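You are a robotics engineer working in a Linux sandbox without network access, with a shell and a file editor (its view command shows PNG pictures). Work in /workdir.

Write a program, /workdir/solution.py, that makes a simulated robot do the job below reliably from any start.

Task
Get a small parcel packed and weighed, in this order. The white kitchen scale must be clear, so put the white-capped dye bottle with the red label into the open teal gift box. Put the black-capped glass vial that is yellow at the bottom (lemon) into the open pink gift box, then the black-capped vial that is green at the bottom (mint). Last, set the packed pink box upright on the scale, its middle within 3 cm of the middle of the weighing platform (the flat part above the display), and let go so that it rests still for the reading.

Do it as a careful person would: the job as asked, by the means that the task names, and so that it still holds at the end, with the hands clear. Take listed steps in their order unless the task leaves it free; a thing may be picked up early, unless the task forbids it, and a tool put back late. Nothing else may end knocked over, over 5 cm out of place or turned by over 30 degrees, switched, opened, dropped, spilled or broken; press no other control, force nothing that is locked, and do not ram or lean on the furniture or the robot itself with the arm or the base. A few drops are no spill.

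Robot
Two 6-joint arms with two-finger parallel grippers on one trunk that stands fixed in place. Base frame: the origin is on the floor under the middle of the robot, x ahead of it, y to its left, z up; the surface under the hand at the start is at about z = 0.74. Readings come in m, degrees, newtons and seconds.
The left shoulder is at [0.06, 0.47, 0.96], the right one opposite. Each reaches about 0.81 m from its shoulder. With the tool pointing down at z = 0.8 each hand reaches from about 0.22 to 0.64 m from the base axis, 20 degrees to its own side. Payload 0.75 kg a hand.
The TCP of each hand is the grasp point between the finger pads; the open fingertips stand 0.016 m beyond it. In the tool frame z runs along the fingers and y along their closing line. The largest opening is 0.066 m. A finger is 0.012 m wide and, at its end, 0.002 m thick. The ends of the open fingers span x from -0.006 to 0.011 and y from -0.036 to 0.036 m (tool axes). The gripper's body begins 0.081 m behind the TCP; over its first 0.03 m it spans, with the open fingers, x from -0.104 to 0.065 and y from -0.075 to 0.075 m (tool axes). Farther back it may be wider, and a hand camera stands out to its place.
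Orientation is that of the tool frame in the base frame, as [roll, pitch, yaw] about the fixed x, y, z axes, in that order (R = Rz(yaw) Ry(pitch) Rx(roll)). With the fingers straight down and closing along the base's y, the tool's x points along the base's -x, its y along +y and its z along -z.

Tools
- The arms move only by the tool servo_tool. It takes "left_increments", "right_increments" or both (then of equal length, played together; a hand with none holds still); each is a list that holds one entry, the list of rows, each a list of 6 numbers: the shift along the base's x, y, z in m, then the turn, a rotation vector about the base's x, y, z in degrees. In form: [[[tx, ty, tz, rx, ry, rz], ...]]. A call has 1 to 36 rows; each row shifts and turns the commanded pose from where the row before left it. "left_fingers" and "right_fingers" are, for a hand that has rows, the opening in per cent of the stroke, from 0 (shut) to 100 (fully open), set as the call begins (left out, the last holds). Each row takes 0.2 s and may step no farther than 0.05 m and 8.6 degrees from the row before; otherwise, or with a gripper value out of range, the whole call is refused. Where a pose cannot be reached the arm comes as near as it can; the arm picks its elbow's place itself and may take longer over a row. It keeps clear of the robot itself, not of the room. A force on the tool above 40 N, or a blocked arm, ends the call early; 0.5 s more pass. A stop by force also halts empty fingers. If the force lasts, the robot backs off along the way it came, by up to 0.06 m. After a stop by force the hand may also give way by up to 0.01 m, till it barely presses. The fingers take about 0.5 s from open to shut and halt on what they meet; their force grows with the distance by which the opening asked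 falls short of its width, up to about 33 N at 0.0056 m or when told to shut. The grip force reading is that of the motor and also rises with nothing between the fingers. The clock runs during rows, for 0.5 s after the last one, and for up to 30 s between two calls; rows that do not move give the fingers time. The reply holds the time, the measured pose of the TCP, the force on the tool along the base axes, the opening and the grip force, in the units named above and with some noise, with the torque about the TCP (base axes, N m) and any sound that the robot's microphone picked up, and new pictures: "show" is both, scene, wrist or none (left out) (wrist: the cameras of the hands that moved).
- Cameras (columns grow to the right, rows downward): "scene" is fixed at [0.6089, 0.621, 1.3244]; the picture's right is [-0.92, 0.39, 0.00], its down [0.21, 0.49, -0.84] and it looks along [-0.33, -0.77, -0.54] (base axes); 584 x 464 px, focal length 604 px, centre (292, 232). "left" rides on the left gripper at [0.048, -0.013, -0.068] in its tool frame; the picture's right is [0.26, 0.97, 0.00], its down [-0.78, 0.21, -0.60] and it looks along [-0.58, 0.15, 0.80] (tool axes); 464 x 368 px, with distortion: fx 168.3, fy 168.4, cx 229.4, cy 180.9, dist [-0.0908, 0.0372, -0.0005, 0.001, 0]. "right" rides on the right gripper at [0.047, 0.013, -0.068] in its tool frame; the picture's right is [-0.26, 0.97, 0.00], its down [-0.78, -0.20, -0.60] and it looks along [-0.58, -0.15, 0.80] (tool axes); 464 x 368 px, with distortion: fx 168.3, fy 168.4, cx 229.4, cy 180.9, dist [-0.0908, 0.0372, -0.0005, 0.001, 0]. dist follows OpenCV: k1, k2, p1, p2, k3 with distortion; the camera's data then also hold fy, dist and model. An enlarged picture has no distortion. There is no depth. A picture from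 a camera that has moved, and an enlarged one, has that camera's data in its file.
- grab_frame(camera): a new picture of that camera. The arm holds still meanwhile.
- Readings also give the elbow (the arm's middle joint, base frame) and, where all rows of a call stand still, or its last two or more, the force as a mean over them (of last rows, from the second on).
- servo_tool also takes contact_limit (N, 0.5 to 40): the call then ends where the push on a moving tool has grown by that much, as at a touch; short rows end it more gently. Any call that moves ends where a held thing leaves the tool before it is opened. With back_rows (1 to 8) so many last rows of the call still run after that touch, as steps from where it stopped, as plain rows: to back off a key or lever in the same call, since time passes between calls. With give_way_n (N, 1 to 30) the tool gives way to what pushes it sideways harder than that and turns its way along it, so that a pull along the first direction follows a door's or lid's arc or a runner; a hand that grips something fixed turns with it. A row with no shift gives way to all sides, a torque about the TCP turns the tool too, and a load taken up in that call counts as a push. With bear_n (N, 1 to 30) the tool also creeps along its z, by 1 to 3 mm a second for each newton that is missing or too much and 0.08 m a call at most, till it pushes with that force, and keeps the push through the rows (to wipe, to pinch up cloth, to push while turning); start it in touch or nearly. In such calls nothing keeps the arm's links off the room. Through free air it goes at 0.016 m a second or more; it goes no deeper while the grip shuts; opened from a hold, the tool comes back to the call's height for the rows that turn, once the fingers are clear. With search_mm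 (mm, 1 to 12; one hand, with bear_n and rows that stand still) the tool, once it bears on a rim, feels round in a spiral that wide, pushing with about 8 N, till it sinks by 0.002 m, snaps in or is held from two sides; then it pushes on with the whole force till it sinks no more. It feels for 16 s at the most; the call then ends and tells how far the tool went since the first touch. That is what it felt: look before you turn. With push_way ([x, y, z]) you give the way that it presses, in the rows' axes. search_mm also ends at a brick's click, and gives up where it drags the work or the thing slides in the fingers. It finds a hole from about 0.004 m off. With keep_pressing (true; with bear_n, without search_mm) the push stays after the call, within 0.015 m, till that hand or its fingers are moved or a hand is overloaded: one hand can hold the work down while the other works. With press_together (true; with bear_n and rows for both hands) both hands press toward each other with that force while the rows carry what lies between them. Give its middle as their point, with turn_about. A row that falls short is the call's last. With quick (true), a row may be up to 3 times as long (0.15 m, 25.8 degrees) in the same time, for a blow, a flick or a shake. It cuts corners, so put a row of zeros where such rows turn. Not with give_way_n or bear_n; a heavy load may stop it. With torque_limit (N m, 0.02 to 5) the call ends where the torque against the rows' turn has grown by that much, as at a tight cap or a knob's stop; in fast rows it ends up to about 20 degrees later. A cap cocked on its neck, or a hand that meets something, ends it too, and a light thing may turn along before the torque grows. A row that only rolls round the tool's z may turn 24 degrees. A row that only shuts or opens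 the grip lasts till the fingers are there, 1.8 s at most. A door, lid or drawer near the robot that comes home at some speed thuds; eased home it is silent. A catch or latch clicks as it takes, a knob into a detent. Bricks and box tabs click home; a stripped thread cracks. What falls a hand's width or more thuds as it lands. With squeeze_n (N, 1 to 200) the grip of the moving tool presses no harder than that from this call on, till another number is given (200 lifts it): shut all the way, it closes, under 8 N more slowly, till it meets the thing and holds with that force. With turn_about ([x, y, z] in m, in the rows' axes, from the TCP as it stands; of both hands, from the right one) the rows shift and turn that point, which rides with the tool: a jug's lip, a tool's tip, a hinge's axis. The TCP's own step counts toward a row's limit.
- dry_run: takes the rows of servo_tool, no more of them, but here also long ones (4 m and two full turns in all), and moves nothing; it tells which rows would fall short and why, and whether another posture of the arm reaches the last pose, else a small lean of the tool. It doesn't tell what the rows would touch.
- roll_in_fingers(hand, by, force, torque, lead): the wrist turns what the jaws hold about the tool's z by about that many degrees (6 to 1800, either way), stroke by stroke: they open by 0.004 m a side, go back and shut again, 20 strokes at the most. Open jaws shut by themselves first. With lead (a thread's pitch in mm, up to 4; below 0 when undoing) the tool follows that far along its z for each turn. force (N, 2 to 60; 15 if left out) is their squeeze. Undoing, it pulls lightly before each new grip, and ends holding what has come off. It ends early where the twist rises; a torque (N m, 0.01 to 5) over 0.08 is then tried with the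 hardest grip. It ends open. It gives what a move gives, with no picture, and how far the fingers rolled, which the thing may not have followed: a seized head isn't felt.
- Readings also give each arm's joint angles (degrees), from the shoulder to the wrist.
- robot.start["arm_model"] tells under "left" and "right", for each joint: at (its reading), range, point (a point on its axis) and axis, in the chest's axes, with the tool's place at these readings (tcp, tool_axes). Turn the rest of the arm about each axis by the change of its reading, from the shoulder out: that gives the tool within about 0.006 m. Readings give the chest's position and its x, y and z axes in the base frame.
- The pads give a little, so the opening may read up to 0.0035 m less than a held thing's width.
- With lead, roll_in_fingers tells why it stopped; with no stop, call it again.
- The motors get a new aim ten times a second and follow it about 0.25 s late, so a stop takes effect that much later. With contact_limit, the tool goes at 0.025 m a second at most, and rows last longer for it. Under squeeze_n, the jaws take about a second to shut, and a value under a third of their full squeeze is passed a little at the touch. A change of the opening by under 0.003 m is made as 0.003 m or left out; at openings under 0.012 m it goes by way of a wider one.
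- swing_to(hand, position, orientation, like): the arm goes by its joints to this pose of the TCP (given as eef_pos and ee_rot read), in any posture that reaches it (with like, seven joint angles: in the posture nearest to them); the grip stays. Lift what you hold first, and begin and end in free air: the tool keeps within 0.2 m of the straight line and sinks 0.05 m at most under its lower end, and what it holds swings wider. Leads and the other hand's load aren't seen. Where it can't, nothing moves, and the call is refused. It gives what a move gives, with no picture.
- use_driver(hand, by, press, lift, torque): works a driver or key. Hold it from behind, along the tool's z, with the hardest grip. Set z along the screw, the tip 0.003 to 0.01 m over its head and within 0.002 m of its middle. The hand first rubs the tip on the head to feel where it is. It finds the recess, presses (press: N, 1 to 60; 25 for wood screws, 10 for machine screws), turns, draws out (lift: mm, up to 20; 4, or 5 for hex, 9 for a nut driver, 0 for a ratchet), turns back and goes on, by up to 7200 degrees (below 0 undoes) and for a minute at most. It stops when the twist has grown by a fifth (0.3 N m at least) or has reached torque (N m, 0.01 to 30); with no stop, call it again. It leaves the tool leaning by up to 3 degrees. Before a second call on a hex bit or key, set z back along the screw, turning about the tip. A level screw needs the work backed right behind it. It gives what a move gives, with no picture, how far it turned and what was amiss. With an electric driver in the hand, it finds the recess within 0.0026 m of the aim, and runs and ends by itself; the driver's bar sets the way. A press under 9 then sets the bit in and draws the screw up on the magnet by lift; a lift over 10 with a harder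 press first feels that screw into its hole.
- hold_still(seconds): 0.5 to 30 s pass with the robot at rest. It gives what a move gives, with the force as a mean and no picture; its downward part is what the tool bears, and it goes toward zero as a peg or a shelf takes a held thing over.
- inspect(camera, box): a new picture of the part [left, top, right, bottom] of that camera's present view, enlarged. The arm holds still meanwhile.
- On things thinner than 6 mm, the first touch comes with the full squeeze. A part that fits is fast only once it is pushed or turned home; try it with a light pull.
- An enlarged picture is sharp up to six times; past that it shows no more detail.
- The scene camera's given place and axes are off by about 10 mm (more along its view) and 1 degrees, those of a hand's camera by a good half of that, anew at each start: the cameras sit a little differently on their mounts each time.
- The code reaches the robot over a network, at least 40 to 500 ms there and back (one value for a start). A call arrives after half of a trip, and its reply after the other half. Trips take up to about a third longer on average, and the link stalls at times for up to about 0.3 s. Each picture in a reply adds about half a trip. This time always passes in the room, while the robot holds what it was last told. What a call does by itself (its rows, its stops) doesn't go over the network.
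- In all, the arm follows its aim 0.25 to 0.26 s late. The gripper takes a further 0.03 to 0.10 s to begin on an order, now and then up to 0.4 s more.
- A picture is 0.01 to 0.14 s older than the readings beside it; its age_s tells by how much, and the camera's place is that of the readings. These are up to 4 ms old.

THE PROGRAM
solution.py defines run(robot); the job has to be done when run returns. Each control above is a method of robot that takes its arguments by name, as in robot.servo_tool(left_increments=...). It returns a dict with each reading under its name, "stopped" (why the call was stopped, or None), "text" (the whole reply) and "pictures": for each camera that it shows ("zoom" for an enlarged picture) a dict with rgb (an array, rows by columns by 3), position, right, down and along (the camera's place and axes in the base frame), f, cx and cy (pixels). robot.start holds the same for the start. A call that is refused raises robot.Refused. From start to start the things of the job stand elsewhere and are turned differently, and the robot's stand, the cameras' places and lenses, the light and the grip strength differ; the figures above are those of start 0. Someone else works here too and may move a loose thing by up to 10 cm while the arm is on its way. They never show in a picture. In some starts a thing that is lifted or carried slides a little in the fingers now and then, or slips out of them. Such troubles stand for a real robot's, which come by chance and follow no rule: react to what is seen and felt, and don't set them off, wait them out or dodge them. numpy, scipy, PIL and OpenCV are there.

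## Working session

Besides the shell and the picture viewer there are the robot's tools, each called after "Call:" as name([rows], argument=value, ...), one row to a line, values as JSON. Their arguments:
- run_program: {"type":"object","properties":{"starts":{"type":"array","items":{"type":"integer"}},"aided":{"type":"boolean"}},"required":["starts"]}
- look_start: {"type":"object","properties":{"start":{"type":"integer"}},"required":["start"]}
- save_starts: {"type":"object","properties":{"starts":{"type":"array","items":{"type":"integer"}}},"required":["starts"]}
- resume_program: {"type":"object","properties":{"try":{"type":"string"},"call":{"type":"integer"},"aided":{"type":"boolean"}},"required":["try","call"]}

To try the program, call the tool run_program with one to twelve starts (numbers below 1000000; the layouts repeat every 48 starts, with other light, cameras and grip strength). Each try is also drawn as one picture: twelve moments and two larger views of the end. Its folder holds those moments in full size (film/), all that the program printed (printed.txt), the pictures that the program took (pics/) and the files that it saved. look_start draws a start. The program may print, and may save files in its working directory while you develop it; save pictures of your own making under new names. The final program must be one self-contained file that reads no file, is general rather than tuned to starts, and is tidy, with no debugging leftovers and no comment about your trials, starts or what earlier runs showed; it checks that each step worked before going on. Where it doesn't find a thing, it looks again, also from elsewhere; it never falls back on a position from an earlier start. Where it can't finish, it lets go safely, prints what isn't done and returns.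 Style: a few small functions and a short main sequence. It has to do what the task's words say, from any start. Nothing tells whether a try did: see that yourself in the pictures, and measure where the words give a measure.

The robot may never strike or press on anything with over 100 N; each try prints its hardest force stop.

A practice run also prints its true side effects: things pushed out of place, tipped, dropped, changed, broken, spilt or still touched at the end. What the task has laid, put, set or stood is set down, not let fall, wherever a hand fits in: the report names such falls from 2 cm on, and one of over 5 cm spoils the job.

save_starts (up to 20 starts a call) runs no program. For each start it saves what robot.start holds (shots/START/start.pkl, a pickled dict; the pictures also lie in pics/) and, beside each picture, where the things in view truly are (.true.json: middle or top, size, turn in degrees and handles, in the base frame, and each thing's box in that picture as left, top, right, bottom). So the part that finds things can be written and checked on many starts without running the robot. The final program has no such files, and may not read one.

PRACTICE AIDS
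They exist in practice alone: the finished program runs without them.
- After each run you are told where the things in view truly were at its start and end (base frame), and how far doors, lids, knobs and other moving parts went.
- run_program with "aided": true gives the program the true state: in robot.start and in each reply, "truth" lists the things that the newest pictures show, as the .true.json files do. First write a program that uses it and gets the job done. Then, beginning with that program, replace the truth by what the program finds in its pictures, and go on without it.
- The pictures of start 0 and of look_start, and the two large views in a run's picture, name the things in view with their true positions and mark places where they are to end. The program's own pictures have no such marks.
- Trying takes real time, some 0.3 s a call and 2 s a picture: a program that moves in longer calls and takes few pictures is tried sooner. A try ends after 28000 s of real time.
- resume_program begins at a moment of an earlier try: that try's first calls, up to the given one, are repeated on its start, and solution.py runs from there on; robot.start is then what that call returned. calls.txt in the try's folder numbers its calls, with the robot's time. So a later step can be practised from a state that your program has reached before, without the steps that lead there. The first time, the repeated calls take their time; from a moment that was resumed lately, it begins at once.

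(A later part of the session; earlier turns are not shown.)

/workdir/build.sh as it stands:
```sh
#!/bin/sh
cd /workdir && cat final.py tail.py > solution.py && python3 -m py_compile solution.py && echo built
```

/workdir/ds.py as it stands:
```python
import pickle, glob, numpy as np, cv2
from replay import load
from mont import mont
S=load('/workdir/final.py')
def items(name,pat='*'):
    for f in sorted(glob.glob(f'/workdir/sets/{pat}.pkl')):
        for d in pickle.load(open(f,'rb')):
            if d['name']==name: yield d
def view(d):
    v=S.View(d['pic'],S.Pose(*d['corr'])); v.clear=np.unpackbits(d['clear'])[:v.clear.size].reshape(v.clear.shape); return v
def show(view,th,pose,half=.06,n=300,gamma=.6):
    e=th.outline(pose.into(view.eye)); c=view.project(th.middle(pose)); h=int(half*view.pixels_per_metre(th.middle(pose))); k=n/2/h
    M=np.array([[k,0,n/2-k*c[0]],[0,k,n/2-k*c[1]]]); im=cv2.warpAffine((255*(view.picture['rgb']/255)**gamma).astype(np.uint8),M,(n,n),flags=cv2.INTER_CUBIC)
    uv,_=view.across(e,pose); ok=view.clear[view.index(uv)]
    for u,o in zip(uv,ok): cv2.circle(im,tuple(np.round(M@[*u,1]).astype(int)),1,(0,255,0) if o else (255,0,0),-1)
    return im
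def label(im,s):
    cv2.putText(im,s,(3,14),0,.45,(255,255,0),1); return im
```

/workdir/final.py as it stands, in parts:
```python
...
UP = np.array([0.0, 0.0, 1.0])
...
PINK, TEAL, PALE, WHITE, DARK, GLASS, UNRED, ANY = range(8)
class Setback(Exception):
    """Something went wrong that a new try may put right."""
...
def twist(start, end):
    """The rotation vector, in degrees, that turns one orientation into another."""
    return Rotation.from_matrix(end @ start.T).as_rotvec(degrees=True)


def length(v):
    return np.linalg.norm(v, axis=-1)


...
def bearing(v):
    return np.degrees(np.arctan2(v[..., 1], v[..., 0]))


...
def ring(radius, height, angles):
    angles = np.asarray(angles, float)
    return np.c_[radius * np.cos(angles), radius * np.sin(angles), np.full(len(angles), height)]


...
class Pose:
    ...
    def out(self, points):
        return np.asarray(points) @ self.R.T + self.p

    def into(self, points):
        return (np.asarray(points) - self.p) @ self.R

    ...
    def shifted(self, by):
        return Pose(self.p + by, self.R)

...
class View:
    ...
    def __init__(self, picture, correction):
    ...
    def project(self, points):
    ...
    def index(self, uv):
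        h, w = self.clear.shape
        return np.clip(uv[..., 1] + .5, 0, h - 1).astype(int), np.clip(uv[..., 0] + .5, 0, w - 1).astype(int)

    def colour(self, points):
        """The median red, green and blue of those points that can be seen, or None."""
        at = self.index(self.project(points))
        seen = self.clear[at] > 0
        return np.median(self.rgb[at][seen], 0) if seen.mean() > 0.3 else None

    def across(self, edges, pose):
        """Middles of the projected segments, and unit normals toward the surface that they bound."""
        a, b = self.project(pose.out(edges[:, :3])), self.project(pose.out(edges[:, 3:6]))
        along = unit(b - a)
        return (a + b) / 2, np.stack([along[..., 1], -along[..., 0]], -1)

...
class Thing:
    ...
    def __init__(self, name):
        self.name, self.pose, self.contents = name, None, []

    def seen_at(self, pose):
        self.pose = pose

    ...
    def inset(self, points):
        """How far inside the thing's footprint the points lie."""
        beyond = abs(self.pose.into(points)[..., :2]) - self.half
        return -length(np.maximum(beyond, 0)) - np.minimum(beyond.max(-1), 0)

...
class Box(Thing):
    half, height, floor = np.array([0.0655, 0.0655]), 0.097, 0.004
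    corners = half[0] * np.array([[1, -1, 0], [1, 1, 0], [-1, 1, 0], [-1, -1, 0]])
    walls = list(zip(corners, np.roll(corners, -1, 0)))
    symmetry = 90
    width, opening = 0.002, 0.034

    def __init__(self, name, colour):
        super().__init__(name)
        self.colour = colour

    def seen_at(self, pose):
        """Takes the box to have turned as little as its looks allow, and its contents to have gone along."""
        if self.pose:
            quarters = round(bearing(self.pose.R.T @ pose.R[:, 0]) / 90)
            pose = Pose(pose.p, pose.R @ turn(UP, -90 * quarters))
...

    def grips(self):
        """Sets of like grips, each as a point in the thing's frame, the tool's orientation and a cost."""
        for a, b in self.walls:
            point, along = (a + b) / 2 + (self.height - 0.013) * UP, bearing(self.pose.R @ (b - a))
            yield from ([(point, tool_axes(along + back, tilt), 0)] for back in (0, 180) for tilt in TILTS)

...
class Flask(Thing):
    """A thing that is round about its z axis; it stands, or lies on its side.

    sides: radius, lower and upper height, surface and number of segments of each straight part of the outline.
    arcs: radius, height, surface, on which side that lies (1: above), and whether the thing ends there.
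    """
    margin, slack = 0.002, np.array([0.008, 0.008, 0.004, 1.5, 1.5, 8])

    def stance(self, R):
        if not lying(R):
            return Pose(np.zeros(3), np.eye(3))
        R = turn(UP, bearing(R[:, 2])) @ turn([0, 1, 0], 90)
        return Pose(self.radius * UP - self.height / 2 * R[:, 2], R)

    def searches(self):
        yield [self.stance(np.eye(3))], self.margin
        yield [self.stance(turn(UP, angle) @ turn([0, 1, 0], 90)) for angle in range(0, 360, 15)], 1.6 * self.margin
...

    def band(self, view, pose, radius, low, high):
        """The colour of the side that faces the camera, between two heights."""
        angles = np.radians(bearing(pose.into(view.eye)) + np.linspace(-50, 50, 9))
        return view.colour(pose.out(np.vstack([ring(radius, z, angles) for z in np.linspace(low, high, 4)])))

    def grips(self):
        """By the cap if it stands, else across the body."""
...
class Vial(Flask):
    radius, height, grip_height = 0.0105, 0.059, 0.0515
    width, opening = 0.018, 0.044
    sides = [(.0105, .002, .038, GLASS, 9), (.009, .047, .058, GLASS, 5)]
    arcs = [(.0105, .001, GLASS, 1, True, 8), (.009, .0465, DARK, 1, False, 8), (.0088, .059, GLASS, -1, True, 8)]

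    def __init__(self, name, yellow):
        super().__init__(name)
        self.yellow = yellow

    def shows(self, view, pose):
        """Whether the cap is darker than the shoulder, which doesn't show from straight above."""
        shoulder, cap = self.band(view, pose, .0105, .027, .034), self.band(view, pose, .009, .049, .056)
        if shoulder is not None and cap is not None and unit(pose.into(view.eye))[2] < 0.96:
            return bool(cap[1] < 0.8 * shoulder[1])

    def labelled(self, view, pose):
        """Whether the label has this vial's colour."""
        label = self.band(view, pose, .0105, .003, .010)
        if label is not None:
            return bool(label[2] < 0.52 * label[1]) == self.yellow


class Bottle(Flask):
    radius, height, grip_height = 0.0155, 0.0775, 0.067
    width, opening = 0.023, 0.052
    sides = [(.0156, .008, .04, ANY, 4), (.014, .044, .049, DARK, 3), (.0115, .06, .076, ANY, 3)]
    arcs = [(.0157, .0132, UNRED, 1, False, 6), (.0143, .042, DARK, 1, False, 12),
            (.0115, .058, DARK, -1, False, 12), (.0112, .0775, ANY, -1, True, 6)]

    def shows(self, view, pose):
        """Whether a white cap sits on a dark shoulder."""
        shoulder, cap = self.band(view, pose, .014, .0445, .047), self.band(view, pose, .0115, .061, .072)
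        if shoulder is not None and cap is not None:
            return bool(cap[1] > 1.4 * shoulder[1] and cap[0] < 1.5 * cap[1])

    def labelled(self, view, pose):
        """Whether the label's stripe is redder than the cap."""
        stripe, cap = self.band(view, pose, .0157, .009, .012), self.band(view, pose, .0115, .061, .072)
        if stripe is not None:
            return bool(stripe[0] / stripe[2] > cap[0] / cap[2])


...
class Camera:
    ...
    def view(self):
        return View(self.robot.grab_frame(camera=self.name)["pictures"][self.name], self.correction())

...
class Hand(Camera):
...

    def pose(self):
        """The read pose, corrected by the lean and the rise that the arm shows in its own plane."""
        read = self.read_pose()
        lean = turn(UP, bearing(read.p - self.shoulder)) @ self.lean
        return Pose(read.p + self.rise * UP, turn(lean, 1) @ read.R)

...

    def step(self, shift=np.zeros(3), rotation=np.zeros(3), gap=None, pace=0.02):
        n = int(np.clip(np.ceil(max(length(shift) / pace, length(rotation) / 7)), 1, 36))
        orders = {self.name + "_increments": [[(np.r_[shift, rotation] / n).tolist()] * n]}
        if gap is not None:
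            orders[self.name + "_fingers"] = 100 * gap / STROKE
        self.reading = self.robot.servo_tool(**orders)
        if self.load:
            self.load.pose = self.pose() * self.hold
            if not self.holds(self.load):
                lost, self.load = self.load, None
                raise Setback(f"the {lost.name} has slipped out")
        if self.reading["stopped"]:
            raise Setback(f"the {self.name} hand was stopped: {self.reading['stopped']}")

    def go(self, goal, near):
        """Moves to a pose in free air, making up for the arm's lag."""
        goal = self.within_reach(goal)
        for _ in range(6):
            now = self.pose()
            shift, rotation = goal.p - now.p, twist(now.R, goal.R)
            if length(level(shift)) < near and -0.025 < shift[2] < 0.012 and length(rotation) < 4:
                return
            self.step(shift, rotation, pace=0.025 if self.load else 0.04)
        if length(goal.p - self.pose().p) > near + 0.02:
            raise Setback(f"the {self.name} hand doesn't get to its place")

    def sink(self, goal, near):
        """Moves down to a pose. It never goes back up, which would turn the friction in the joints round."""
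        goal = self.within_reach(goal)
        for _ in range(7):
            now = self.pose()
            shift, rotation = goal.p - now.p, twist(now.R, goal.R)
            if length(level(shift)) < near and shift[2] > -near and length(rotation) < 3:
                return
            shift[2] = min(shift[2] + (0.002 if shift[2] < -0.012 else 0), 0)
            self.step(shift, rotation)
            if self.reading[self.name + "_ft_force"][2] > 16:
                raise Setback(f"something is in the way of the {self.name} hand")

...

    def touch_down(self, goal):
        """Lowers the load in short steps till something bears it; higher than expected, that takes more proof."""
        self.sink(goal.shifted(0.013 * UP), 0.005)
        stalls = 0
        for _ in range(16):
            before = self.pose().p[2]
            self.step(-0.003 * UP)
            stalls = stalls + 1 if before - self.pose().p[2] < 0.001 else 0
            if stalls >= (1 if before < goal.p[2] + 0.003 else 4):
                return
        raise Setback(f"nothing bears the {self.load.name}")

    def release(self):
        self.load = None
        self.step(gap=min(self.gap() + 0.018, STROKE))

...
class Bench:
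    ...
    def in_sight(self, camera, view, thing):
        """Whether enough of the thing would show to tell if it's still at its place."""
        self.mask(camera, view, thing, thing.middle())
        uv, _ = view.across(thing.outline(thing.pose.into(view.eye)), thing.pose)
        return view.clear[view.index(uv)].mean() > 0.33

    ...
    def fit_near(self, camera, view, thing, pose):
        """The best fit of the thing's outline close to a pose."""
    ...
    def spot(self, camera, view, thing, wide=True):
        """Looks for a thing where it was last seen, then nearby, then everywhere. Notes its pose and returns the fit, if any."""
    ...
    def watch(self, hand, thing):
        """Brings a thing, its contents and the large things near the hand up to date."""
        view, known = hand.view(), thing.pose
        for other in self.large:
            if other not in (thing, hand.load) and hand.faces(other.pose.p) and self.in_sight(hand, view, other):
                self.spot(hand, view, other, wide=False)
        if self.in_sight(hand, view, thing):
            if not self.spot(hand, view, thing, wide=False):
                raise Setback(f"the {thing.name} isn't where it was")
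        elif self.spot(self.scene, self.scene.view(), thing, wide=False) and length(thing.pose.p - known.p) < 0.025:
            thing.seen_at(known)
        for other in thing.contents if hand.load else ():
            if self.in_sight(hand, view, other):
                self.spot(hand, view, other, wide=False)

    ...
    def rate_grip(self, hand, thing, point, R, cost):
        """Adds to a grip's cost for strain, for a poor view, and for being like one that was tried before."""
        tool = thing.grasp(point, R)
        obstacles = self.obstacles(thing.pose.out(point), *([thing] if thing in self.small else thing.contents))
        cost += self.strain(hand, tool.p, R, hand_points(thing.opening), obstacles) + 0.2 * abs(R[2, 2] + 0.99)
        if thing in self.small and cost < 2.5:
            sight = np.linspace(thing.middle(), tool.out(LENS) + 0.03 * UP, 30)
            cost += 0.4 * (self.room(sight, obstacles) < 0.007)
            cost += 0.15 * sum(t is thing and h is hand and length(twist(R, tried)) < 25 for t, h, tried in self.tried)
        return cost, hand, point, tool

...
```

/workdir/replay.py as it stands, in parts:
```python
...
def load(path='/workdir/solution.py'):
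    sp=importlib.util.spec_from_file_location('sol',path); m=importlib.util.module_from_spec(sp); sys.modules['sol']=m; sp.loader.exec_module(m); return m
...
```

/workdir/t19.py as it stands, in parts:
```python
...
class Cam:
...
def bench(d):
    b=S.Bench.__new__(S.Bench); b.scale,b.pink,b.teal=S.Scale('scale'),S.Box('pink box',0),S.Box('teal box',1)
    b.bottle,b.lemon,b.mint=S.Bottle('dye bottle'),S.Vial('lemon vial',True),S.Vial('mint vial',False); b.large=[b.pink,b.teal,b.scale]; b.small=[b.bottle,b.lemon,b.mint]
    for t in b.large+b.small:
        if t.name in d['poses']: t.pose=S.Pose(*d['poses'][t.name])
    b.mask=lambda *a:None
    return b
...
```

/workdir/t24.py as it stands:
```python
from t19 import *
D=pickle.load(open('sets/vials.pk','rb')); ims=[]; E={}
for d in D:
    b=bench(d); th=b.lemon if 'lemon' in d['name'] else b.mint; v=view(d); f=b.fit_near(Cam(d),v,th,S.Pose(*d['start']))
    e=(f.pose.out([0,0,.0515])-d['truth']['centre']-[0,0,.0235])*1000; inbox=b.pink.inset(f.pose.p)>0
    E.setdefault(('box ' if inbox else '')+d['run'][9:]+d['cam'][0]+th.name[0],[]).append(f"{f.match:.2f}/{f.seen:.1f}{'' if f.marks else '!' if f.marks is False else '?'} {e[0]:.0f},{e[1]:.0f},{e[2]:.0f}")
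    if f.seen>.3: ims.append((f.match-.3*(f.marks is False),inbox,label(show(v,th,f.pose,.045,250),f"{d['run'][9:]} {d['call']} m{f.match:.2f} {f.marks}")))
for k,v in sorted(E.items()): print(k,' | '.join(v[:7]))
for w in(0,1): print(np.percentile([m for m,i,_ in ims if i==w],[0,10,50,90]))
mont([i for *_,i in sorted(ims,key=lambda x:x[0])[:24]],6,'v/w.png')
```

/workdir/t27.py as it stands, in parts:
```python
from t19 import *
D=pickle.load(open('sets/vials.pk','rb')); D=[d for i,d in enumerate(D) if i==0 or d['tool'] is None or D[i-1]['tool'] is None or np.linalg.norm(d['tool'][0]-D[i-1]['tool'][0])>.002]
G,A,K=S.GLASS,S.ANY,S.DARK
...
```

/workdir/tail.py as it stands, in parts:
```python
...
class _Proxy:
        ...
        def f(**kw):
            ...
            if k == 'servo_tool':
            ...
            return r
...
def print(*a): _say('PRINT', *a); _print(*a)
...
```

View /workdir/v/w.png

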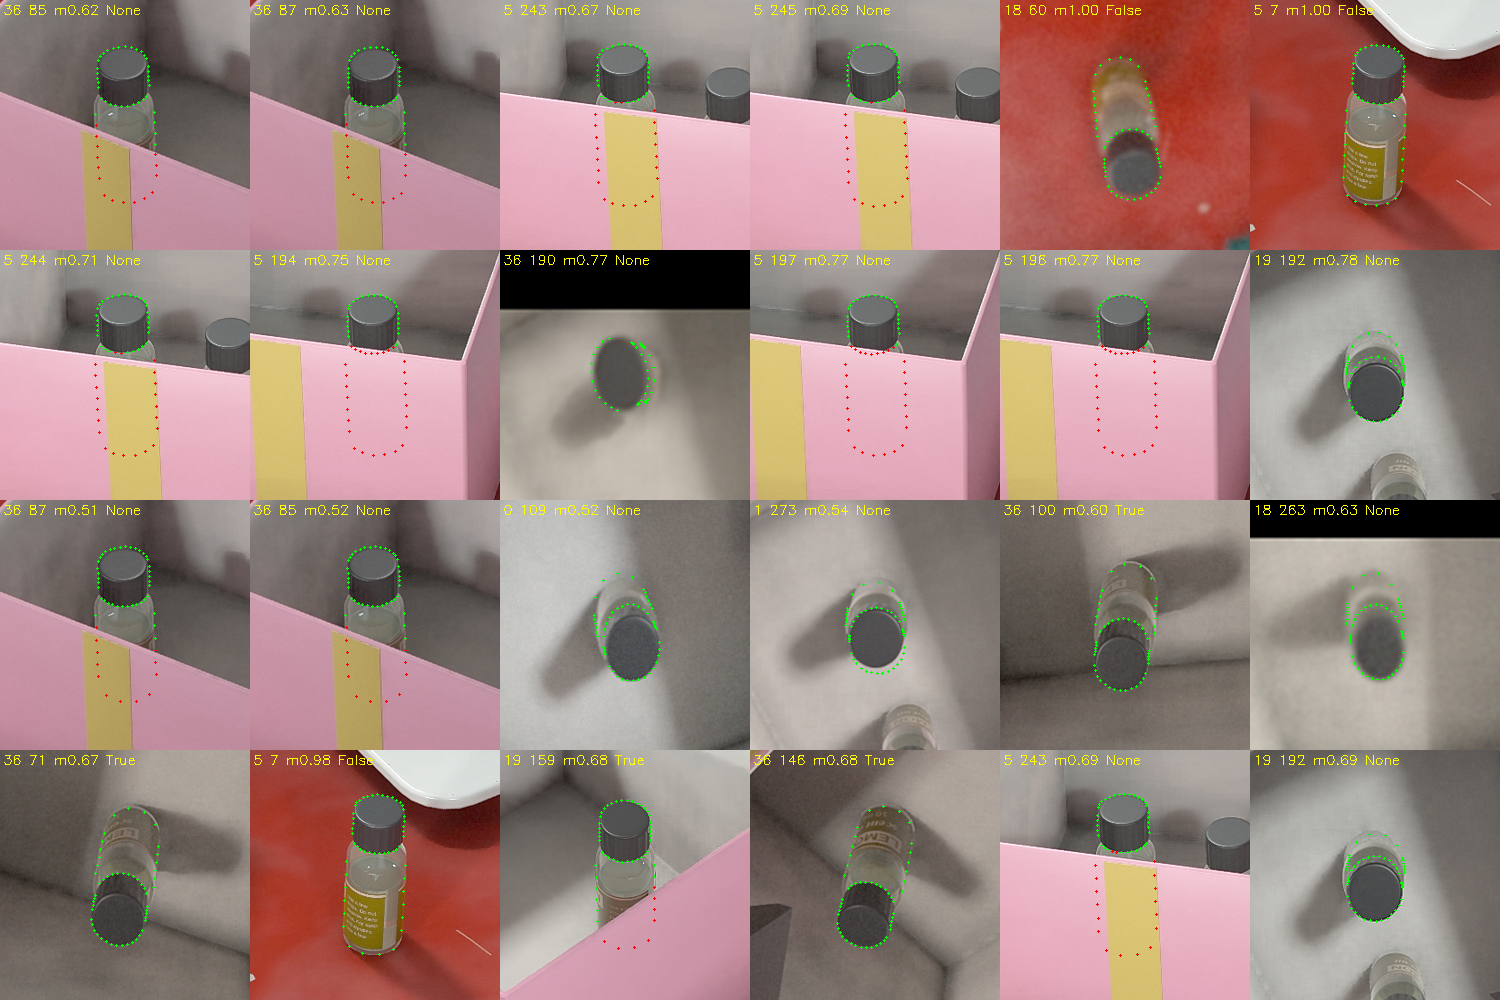

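```bash
cd /workdir && python3 - <<'E'
s=open('final.py').read()
a=s.index("    sides = [(.0105, .002"); b=s.index("    def __init__(self, name, yellow)")
s=s[:a]+'''    sides = [(.0105, .002, .038, ANY, 7), (.009, .047, .058, GLASS, 5)]
    arcs = [(.0105, .001, ANY, 1, True, 6), (.009, .0465, DARK, 1, False, 10), (.0088, .059, GLASS, -1, True, 10)]

'''+s[b:]
open('final.py','w').write(s)
E
cat > t28.py <<'E'
from t19 import *
D=pickle.load(open('sets/vials.pk','rb')); rows=[]
for d in D:
    b=bench(d); th=b.lemon if 'lemon' in d['name'] else b.mint; v=view(d); f=b.fit_near(Cam(d),v,th,S.Pose(*d['start']))
    if b.pink.inset(f.pose.p)>0 or f.seen<.6: continue
    ang=np.radians(S.bearing(f.pose.into(v.eye))+np.linspace(-60,60,13))
    P=f.pose.out(np.vstack([S.ring(.0105,z,ang) for z in np.linspace(.003,.022,10)])); c=v.rgb[v.index(v.project(P))]
    cap=th.band(v,f.pose,.009,.049,.056)
    rows.append((th.yellow,*np.percentile(c[:,2]/c[:,1],[10,25,50]).round(2),round(float(cap[2]/cap[1]),2),d['run'][9:],d['call'],d['cam']))
for y in(1,0):
    r=sorted([r for r in rows if r[0]==y],key=lambda r:r[2],reverse=bool(y))
    for x in r[:8]: print(*x)
    print('..',*r[len(r)//2]); print('..',*r[-1])
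E
python3 t28.py
```

```text
True 0.55 0.66 0.85 0.97 19 81 right
True 0.35 0.43 0.52 0.94 18 60 right
True 0.33 0.42 0.54 0.97 1 104 right
True 0.32 0.4 0.52 1.03 0 54 left
True 0.18 0.39 0.48 0.99 19 112 right
True 0.22 0.38 0.5 0.95 18 63 right
True 0.27 0.37 0.5 1.02 0 56 left
True 0.21 0.37 0.52 1.02 1 107 right
.. True 0.24 0.3 0.45 1.07 0 50 left
.. True 0.13 0.15 0.23 1.01 3 7 scene
False 0.64 0.66 0.68 1.05 0 8 scene
False 0.66 0.67 0.71 0.96 7 12 scene
False 0.66 0.68 0.7 1.13 1 8 scene
False 0.67 0.68 0.74 1.01 18 8 scene
False 0.63 0.68 0.75 0.94 18 243 right
False 0.64 0.68 0.73 0.89 36 171 right
False 0.68 0.69 0.74 1.03 19 8 scene
False 0.67 0.69 0.74 1.01 3 8 scene
.. False 0.69 0.7 0.73 0.89 36 177 right
.. False 0.79 0.81 0.83 0.97 1 253 right
```

```bash
cd /workdir && cat > ed.py <<'E'
class Ed:
    def __init__(s,p='/workdir/final.py'): s.p=p; s.t=open(p).read()
    def rep(s,a,b,n=1):
        assert s.t.count(a)==n,(s.t.count(a),a)
        s.t=s.t.replace(a,b)
    def between(s,a,b,new):
        assert s.t.count(a)==1,(s.t.count(a),a)
        i=s.t.index(a); j=s.t.index(b,i); s.t=s.t[:i]+new+s.t[j:]
    def save(s): open(s.p,'w').write(s.t)
E
python3 - <<'E'
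from ed import Ed
e=Ed()
e.between('    def colour(self, points):','    def across(','''    def colours(self, points):
        """The colours at those of the points that can be seen, or None if they are too few."""
        at = self.index(self.project(points))
        seen = self.clear[at] > 0
        return self.rgb[at][seen] if seen.mean() > 0.3 else None

    def colour(self, points):
        colours = self.colours(points)
        return None if colours is None else np.median(colours, 0)

''')
e.between('    def band(self, view','    def grips(self):\n        """By the cap','''    def band(self, view, pose, radius, low, high):
        """Points on the side that faces the camera, between two heights."""
        angles = np.radians(bearing(pose.into(view.eye)) + np.linspace(-55, 55, 11))
        return pose.out(np.vstack([ring(radius, z, angles) for z in np.linspace(low, high, 8)]))

''')
e.rep("shoulder, cap = self.band(view, pose, .0105, .027, .034), self.band(view, pose, .009, .049, .056)",
      "shoulder, cap = (view.colour(self.band(view, pose, *band)) for band in ((.0105, .027, .034), (.009, .049, .056)))")
e.between('        """Whether the label has this vial','\n\nclass Bottle','''        """Whether the yellowest part of the label is as yellow as this vial's."""
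        label = view.colours(self.band(view, pose, .0105, .003, .022))
        if label is not None:
            return bool(np.percentile(label[:, 2] / label[:, 1], 10) < 0.5) == self.yellow
''')
e.rep("shoulder, cap = self.band(view, pose, .014, .0445, .047), self.band(view, pose, .0115, .061, .072)",
      "shoulder, cap = (view.colour(self.band(view, pose, *band)) for band in ((.014, .0445, .047), (.0115, .061, .072)))")
e.rep("stripe, cap = self.band(view, pose, .0157, .009, .012), self.band(view, pose, .0115, .061, .072)",
      "stripe, cap = (view.colour(self.band(view, pose, *band)) for band in ((.0157, .009, .012), (.0115, .061, .072)))")
e.rep("arcs: radius, height, surface, on which side that lies (1: above), and whether the thing ends there.",
      "arcs: radius, height, surface, on which side that lies (1: above), whether the thing ends there, and segments.")
e.between('    def step(self, shift','        if gap is not None:','''    def step(self, shift=np.zeros(3), rotation=np.zeros(3), gap=None):
        """One move that eases in and out, at a pace that suits the load."""
        rows = np.ceil(max(length(shift), length(rotation) / 170) / (self.load.pace if self.load else 0.03))
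        time = np.linspace(0, 1, int(np.clip(rows, 1, 36)) + 1)
        shares = np.diff(3 * time ** 2 - 2 * time ** 3)
        orders = {self.name + "_increments": [np.outer(shares, np.r_[shift, rotation]).tolist()]}
''')
e.rep("self.step(shift, rotation, pace=0.025 if self.load else 0.04)","self.step(shift, rotation)")
e.rep("    width, opening = 0.002, 0.034\n","    width, opening = 0.002, 0.034\n    pace, droop = 0.007, 0.012\n")
e.rep("np.array([0.008, 0.008, 0.004, 1.5, 1.5, 8])\n","np.array([0.008, 0.008, 0.004, 1.5, 1.5, 8])\n    pace, droop = 0.02, 0.0\n")
e.between('    def touch_down(self, goal):','    def release(','''    def touch_down(self, goal):
        """Lowers the load in short steps till something bears it; higher than expected, that takes more proof."""
        self.sink(goal.shifted((0.013 + self.load.droop) * UP), 0.005)
        stalls = 0
        for _ in range(20):
            before = self.pose().p[2]
            self.step(-0.003 * UP)
            stalls = stalls + 1 if before - self.pose().p[2] < 0.001 else 0
            if stalls >= (1 if before < goal.p[2] + 0.003 else 2 if self.support() > 12 else 4):
                return
        raise Setback(f"nothing bears the {self.load.name}")

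''')
e.rep('if self.reading[self.name + "_ft_force"][2] > 16:','if self.support() > 16:')
e.rep('''    def pose(self):
        """The read''','''    def support(self):
        return self.reading[self.name + "_ft_force"][2]

    def pose(self):
        """The read''')
e.between('''        if self.in_sight(hand, view, thing):
            if not''','        for other in thing.contents if','''        in_sight = self.in_sight(hand, view, thing)
        if not (in_sight and self.spot(hand, view, thing, wide=False)):
            if (thing in self.large or not in_sight) and self.spot(self.scene, self.scene.view(), thing, wide=False):
                if length(thing.pose.p - known.p) < 0.022:
                    thing.seen_at(known)
            elif in_sight:
                raise Setback(f"the {thing.name} isn't where it was")
''')
e.rep('''            cost += 0.15 * sum(t is thing and h is hand and length(twist(R, tried)) < 25 for t, h, tried in self.tried)
''','''        cost += 0.15 * sum(t is thing and h is hand and length(twist(R, tried)) < 25 for t, h, tried in self.tried)
''')
e.save()
E
./build.sh; python3 t24.py | tail -3
```

```text
built
box 5sm 0.67/0.5? -1,-7,2 | 0.71/0.5? -2,-6,2 | 0.69/0.5? -1,-7,3
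[0.87468032 0.95973552 0.99438069 1.        ]
[0.62215197 0.78238308 0.94729757 0.99056781]
```

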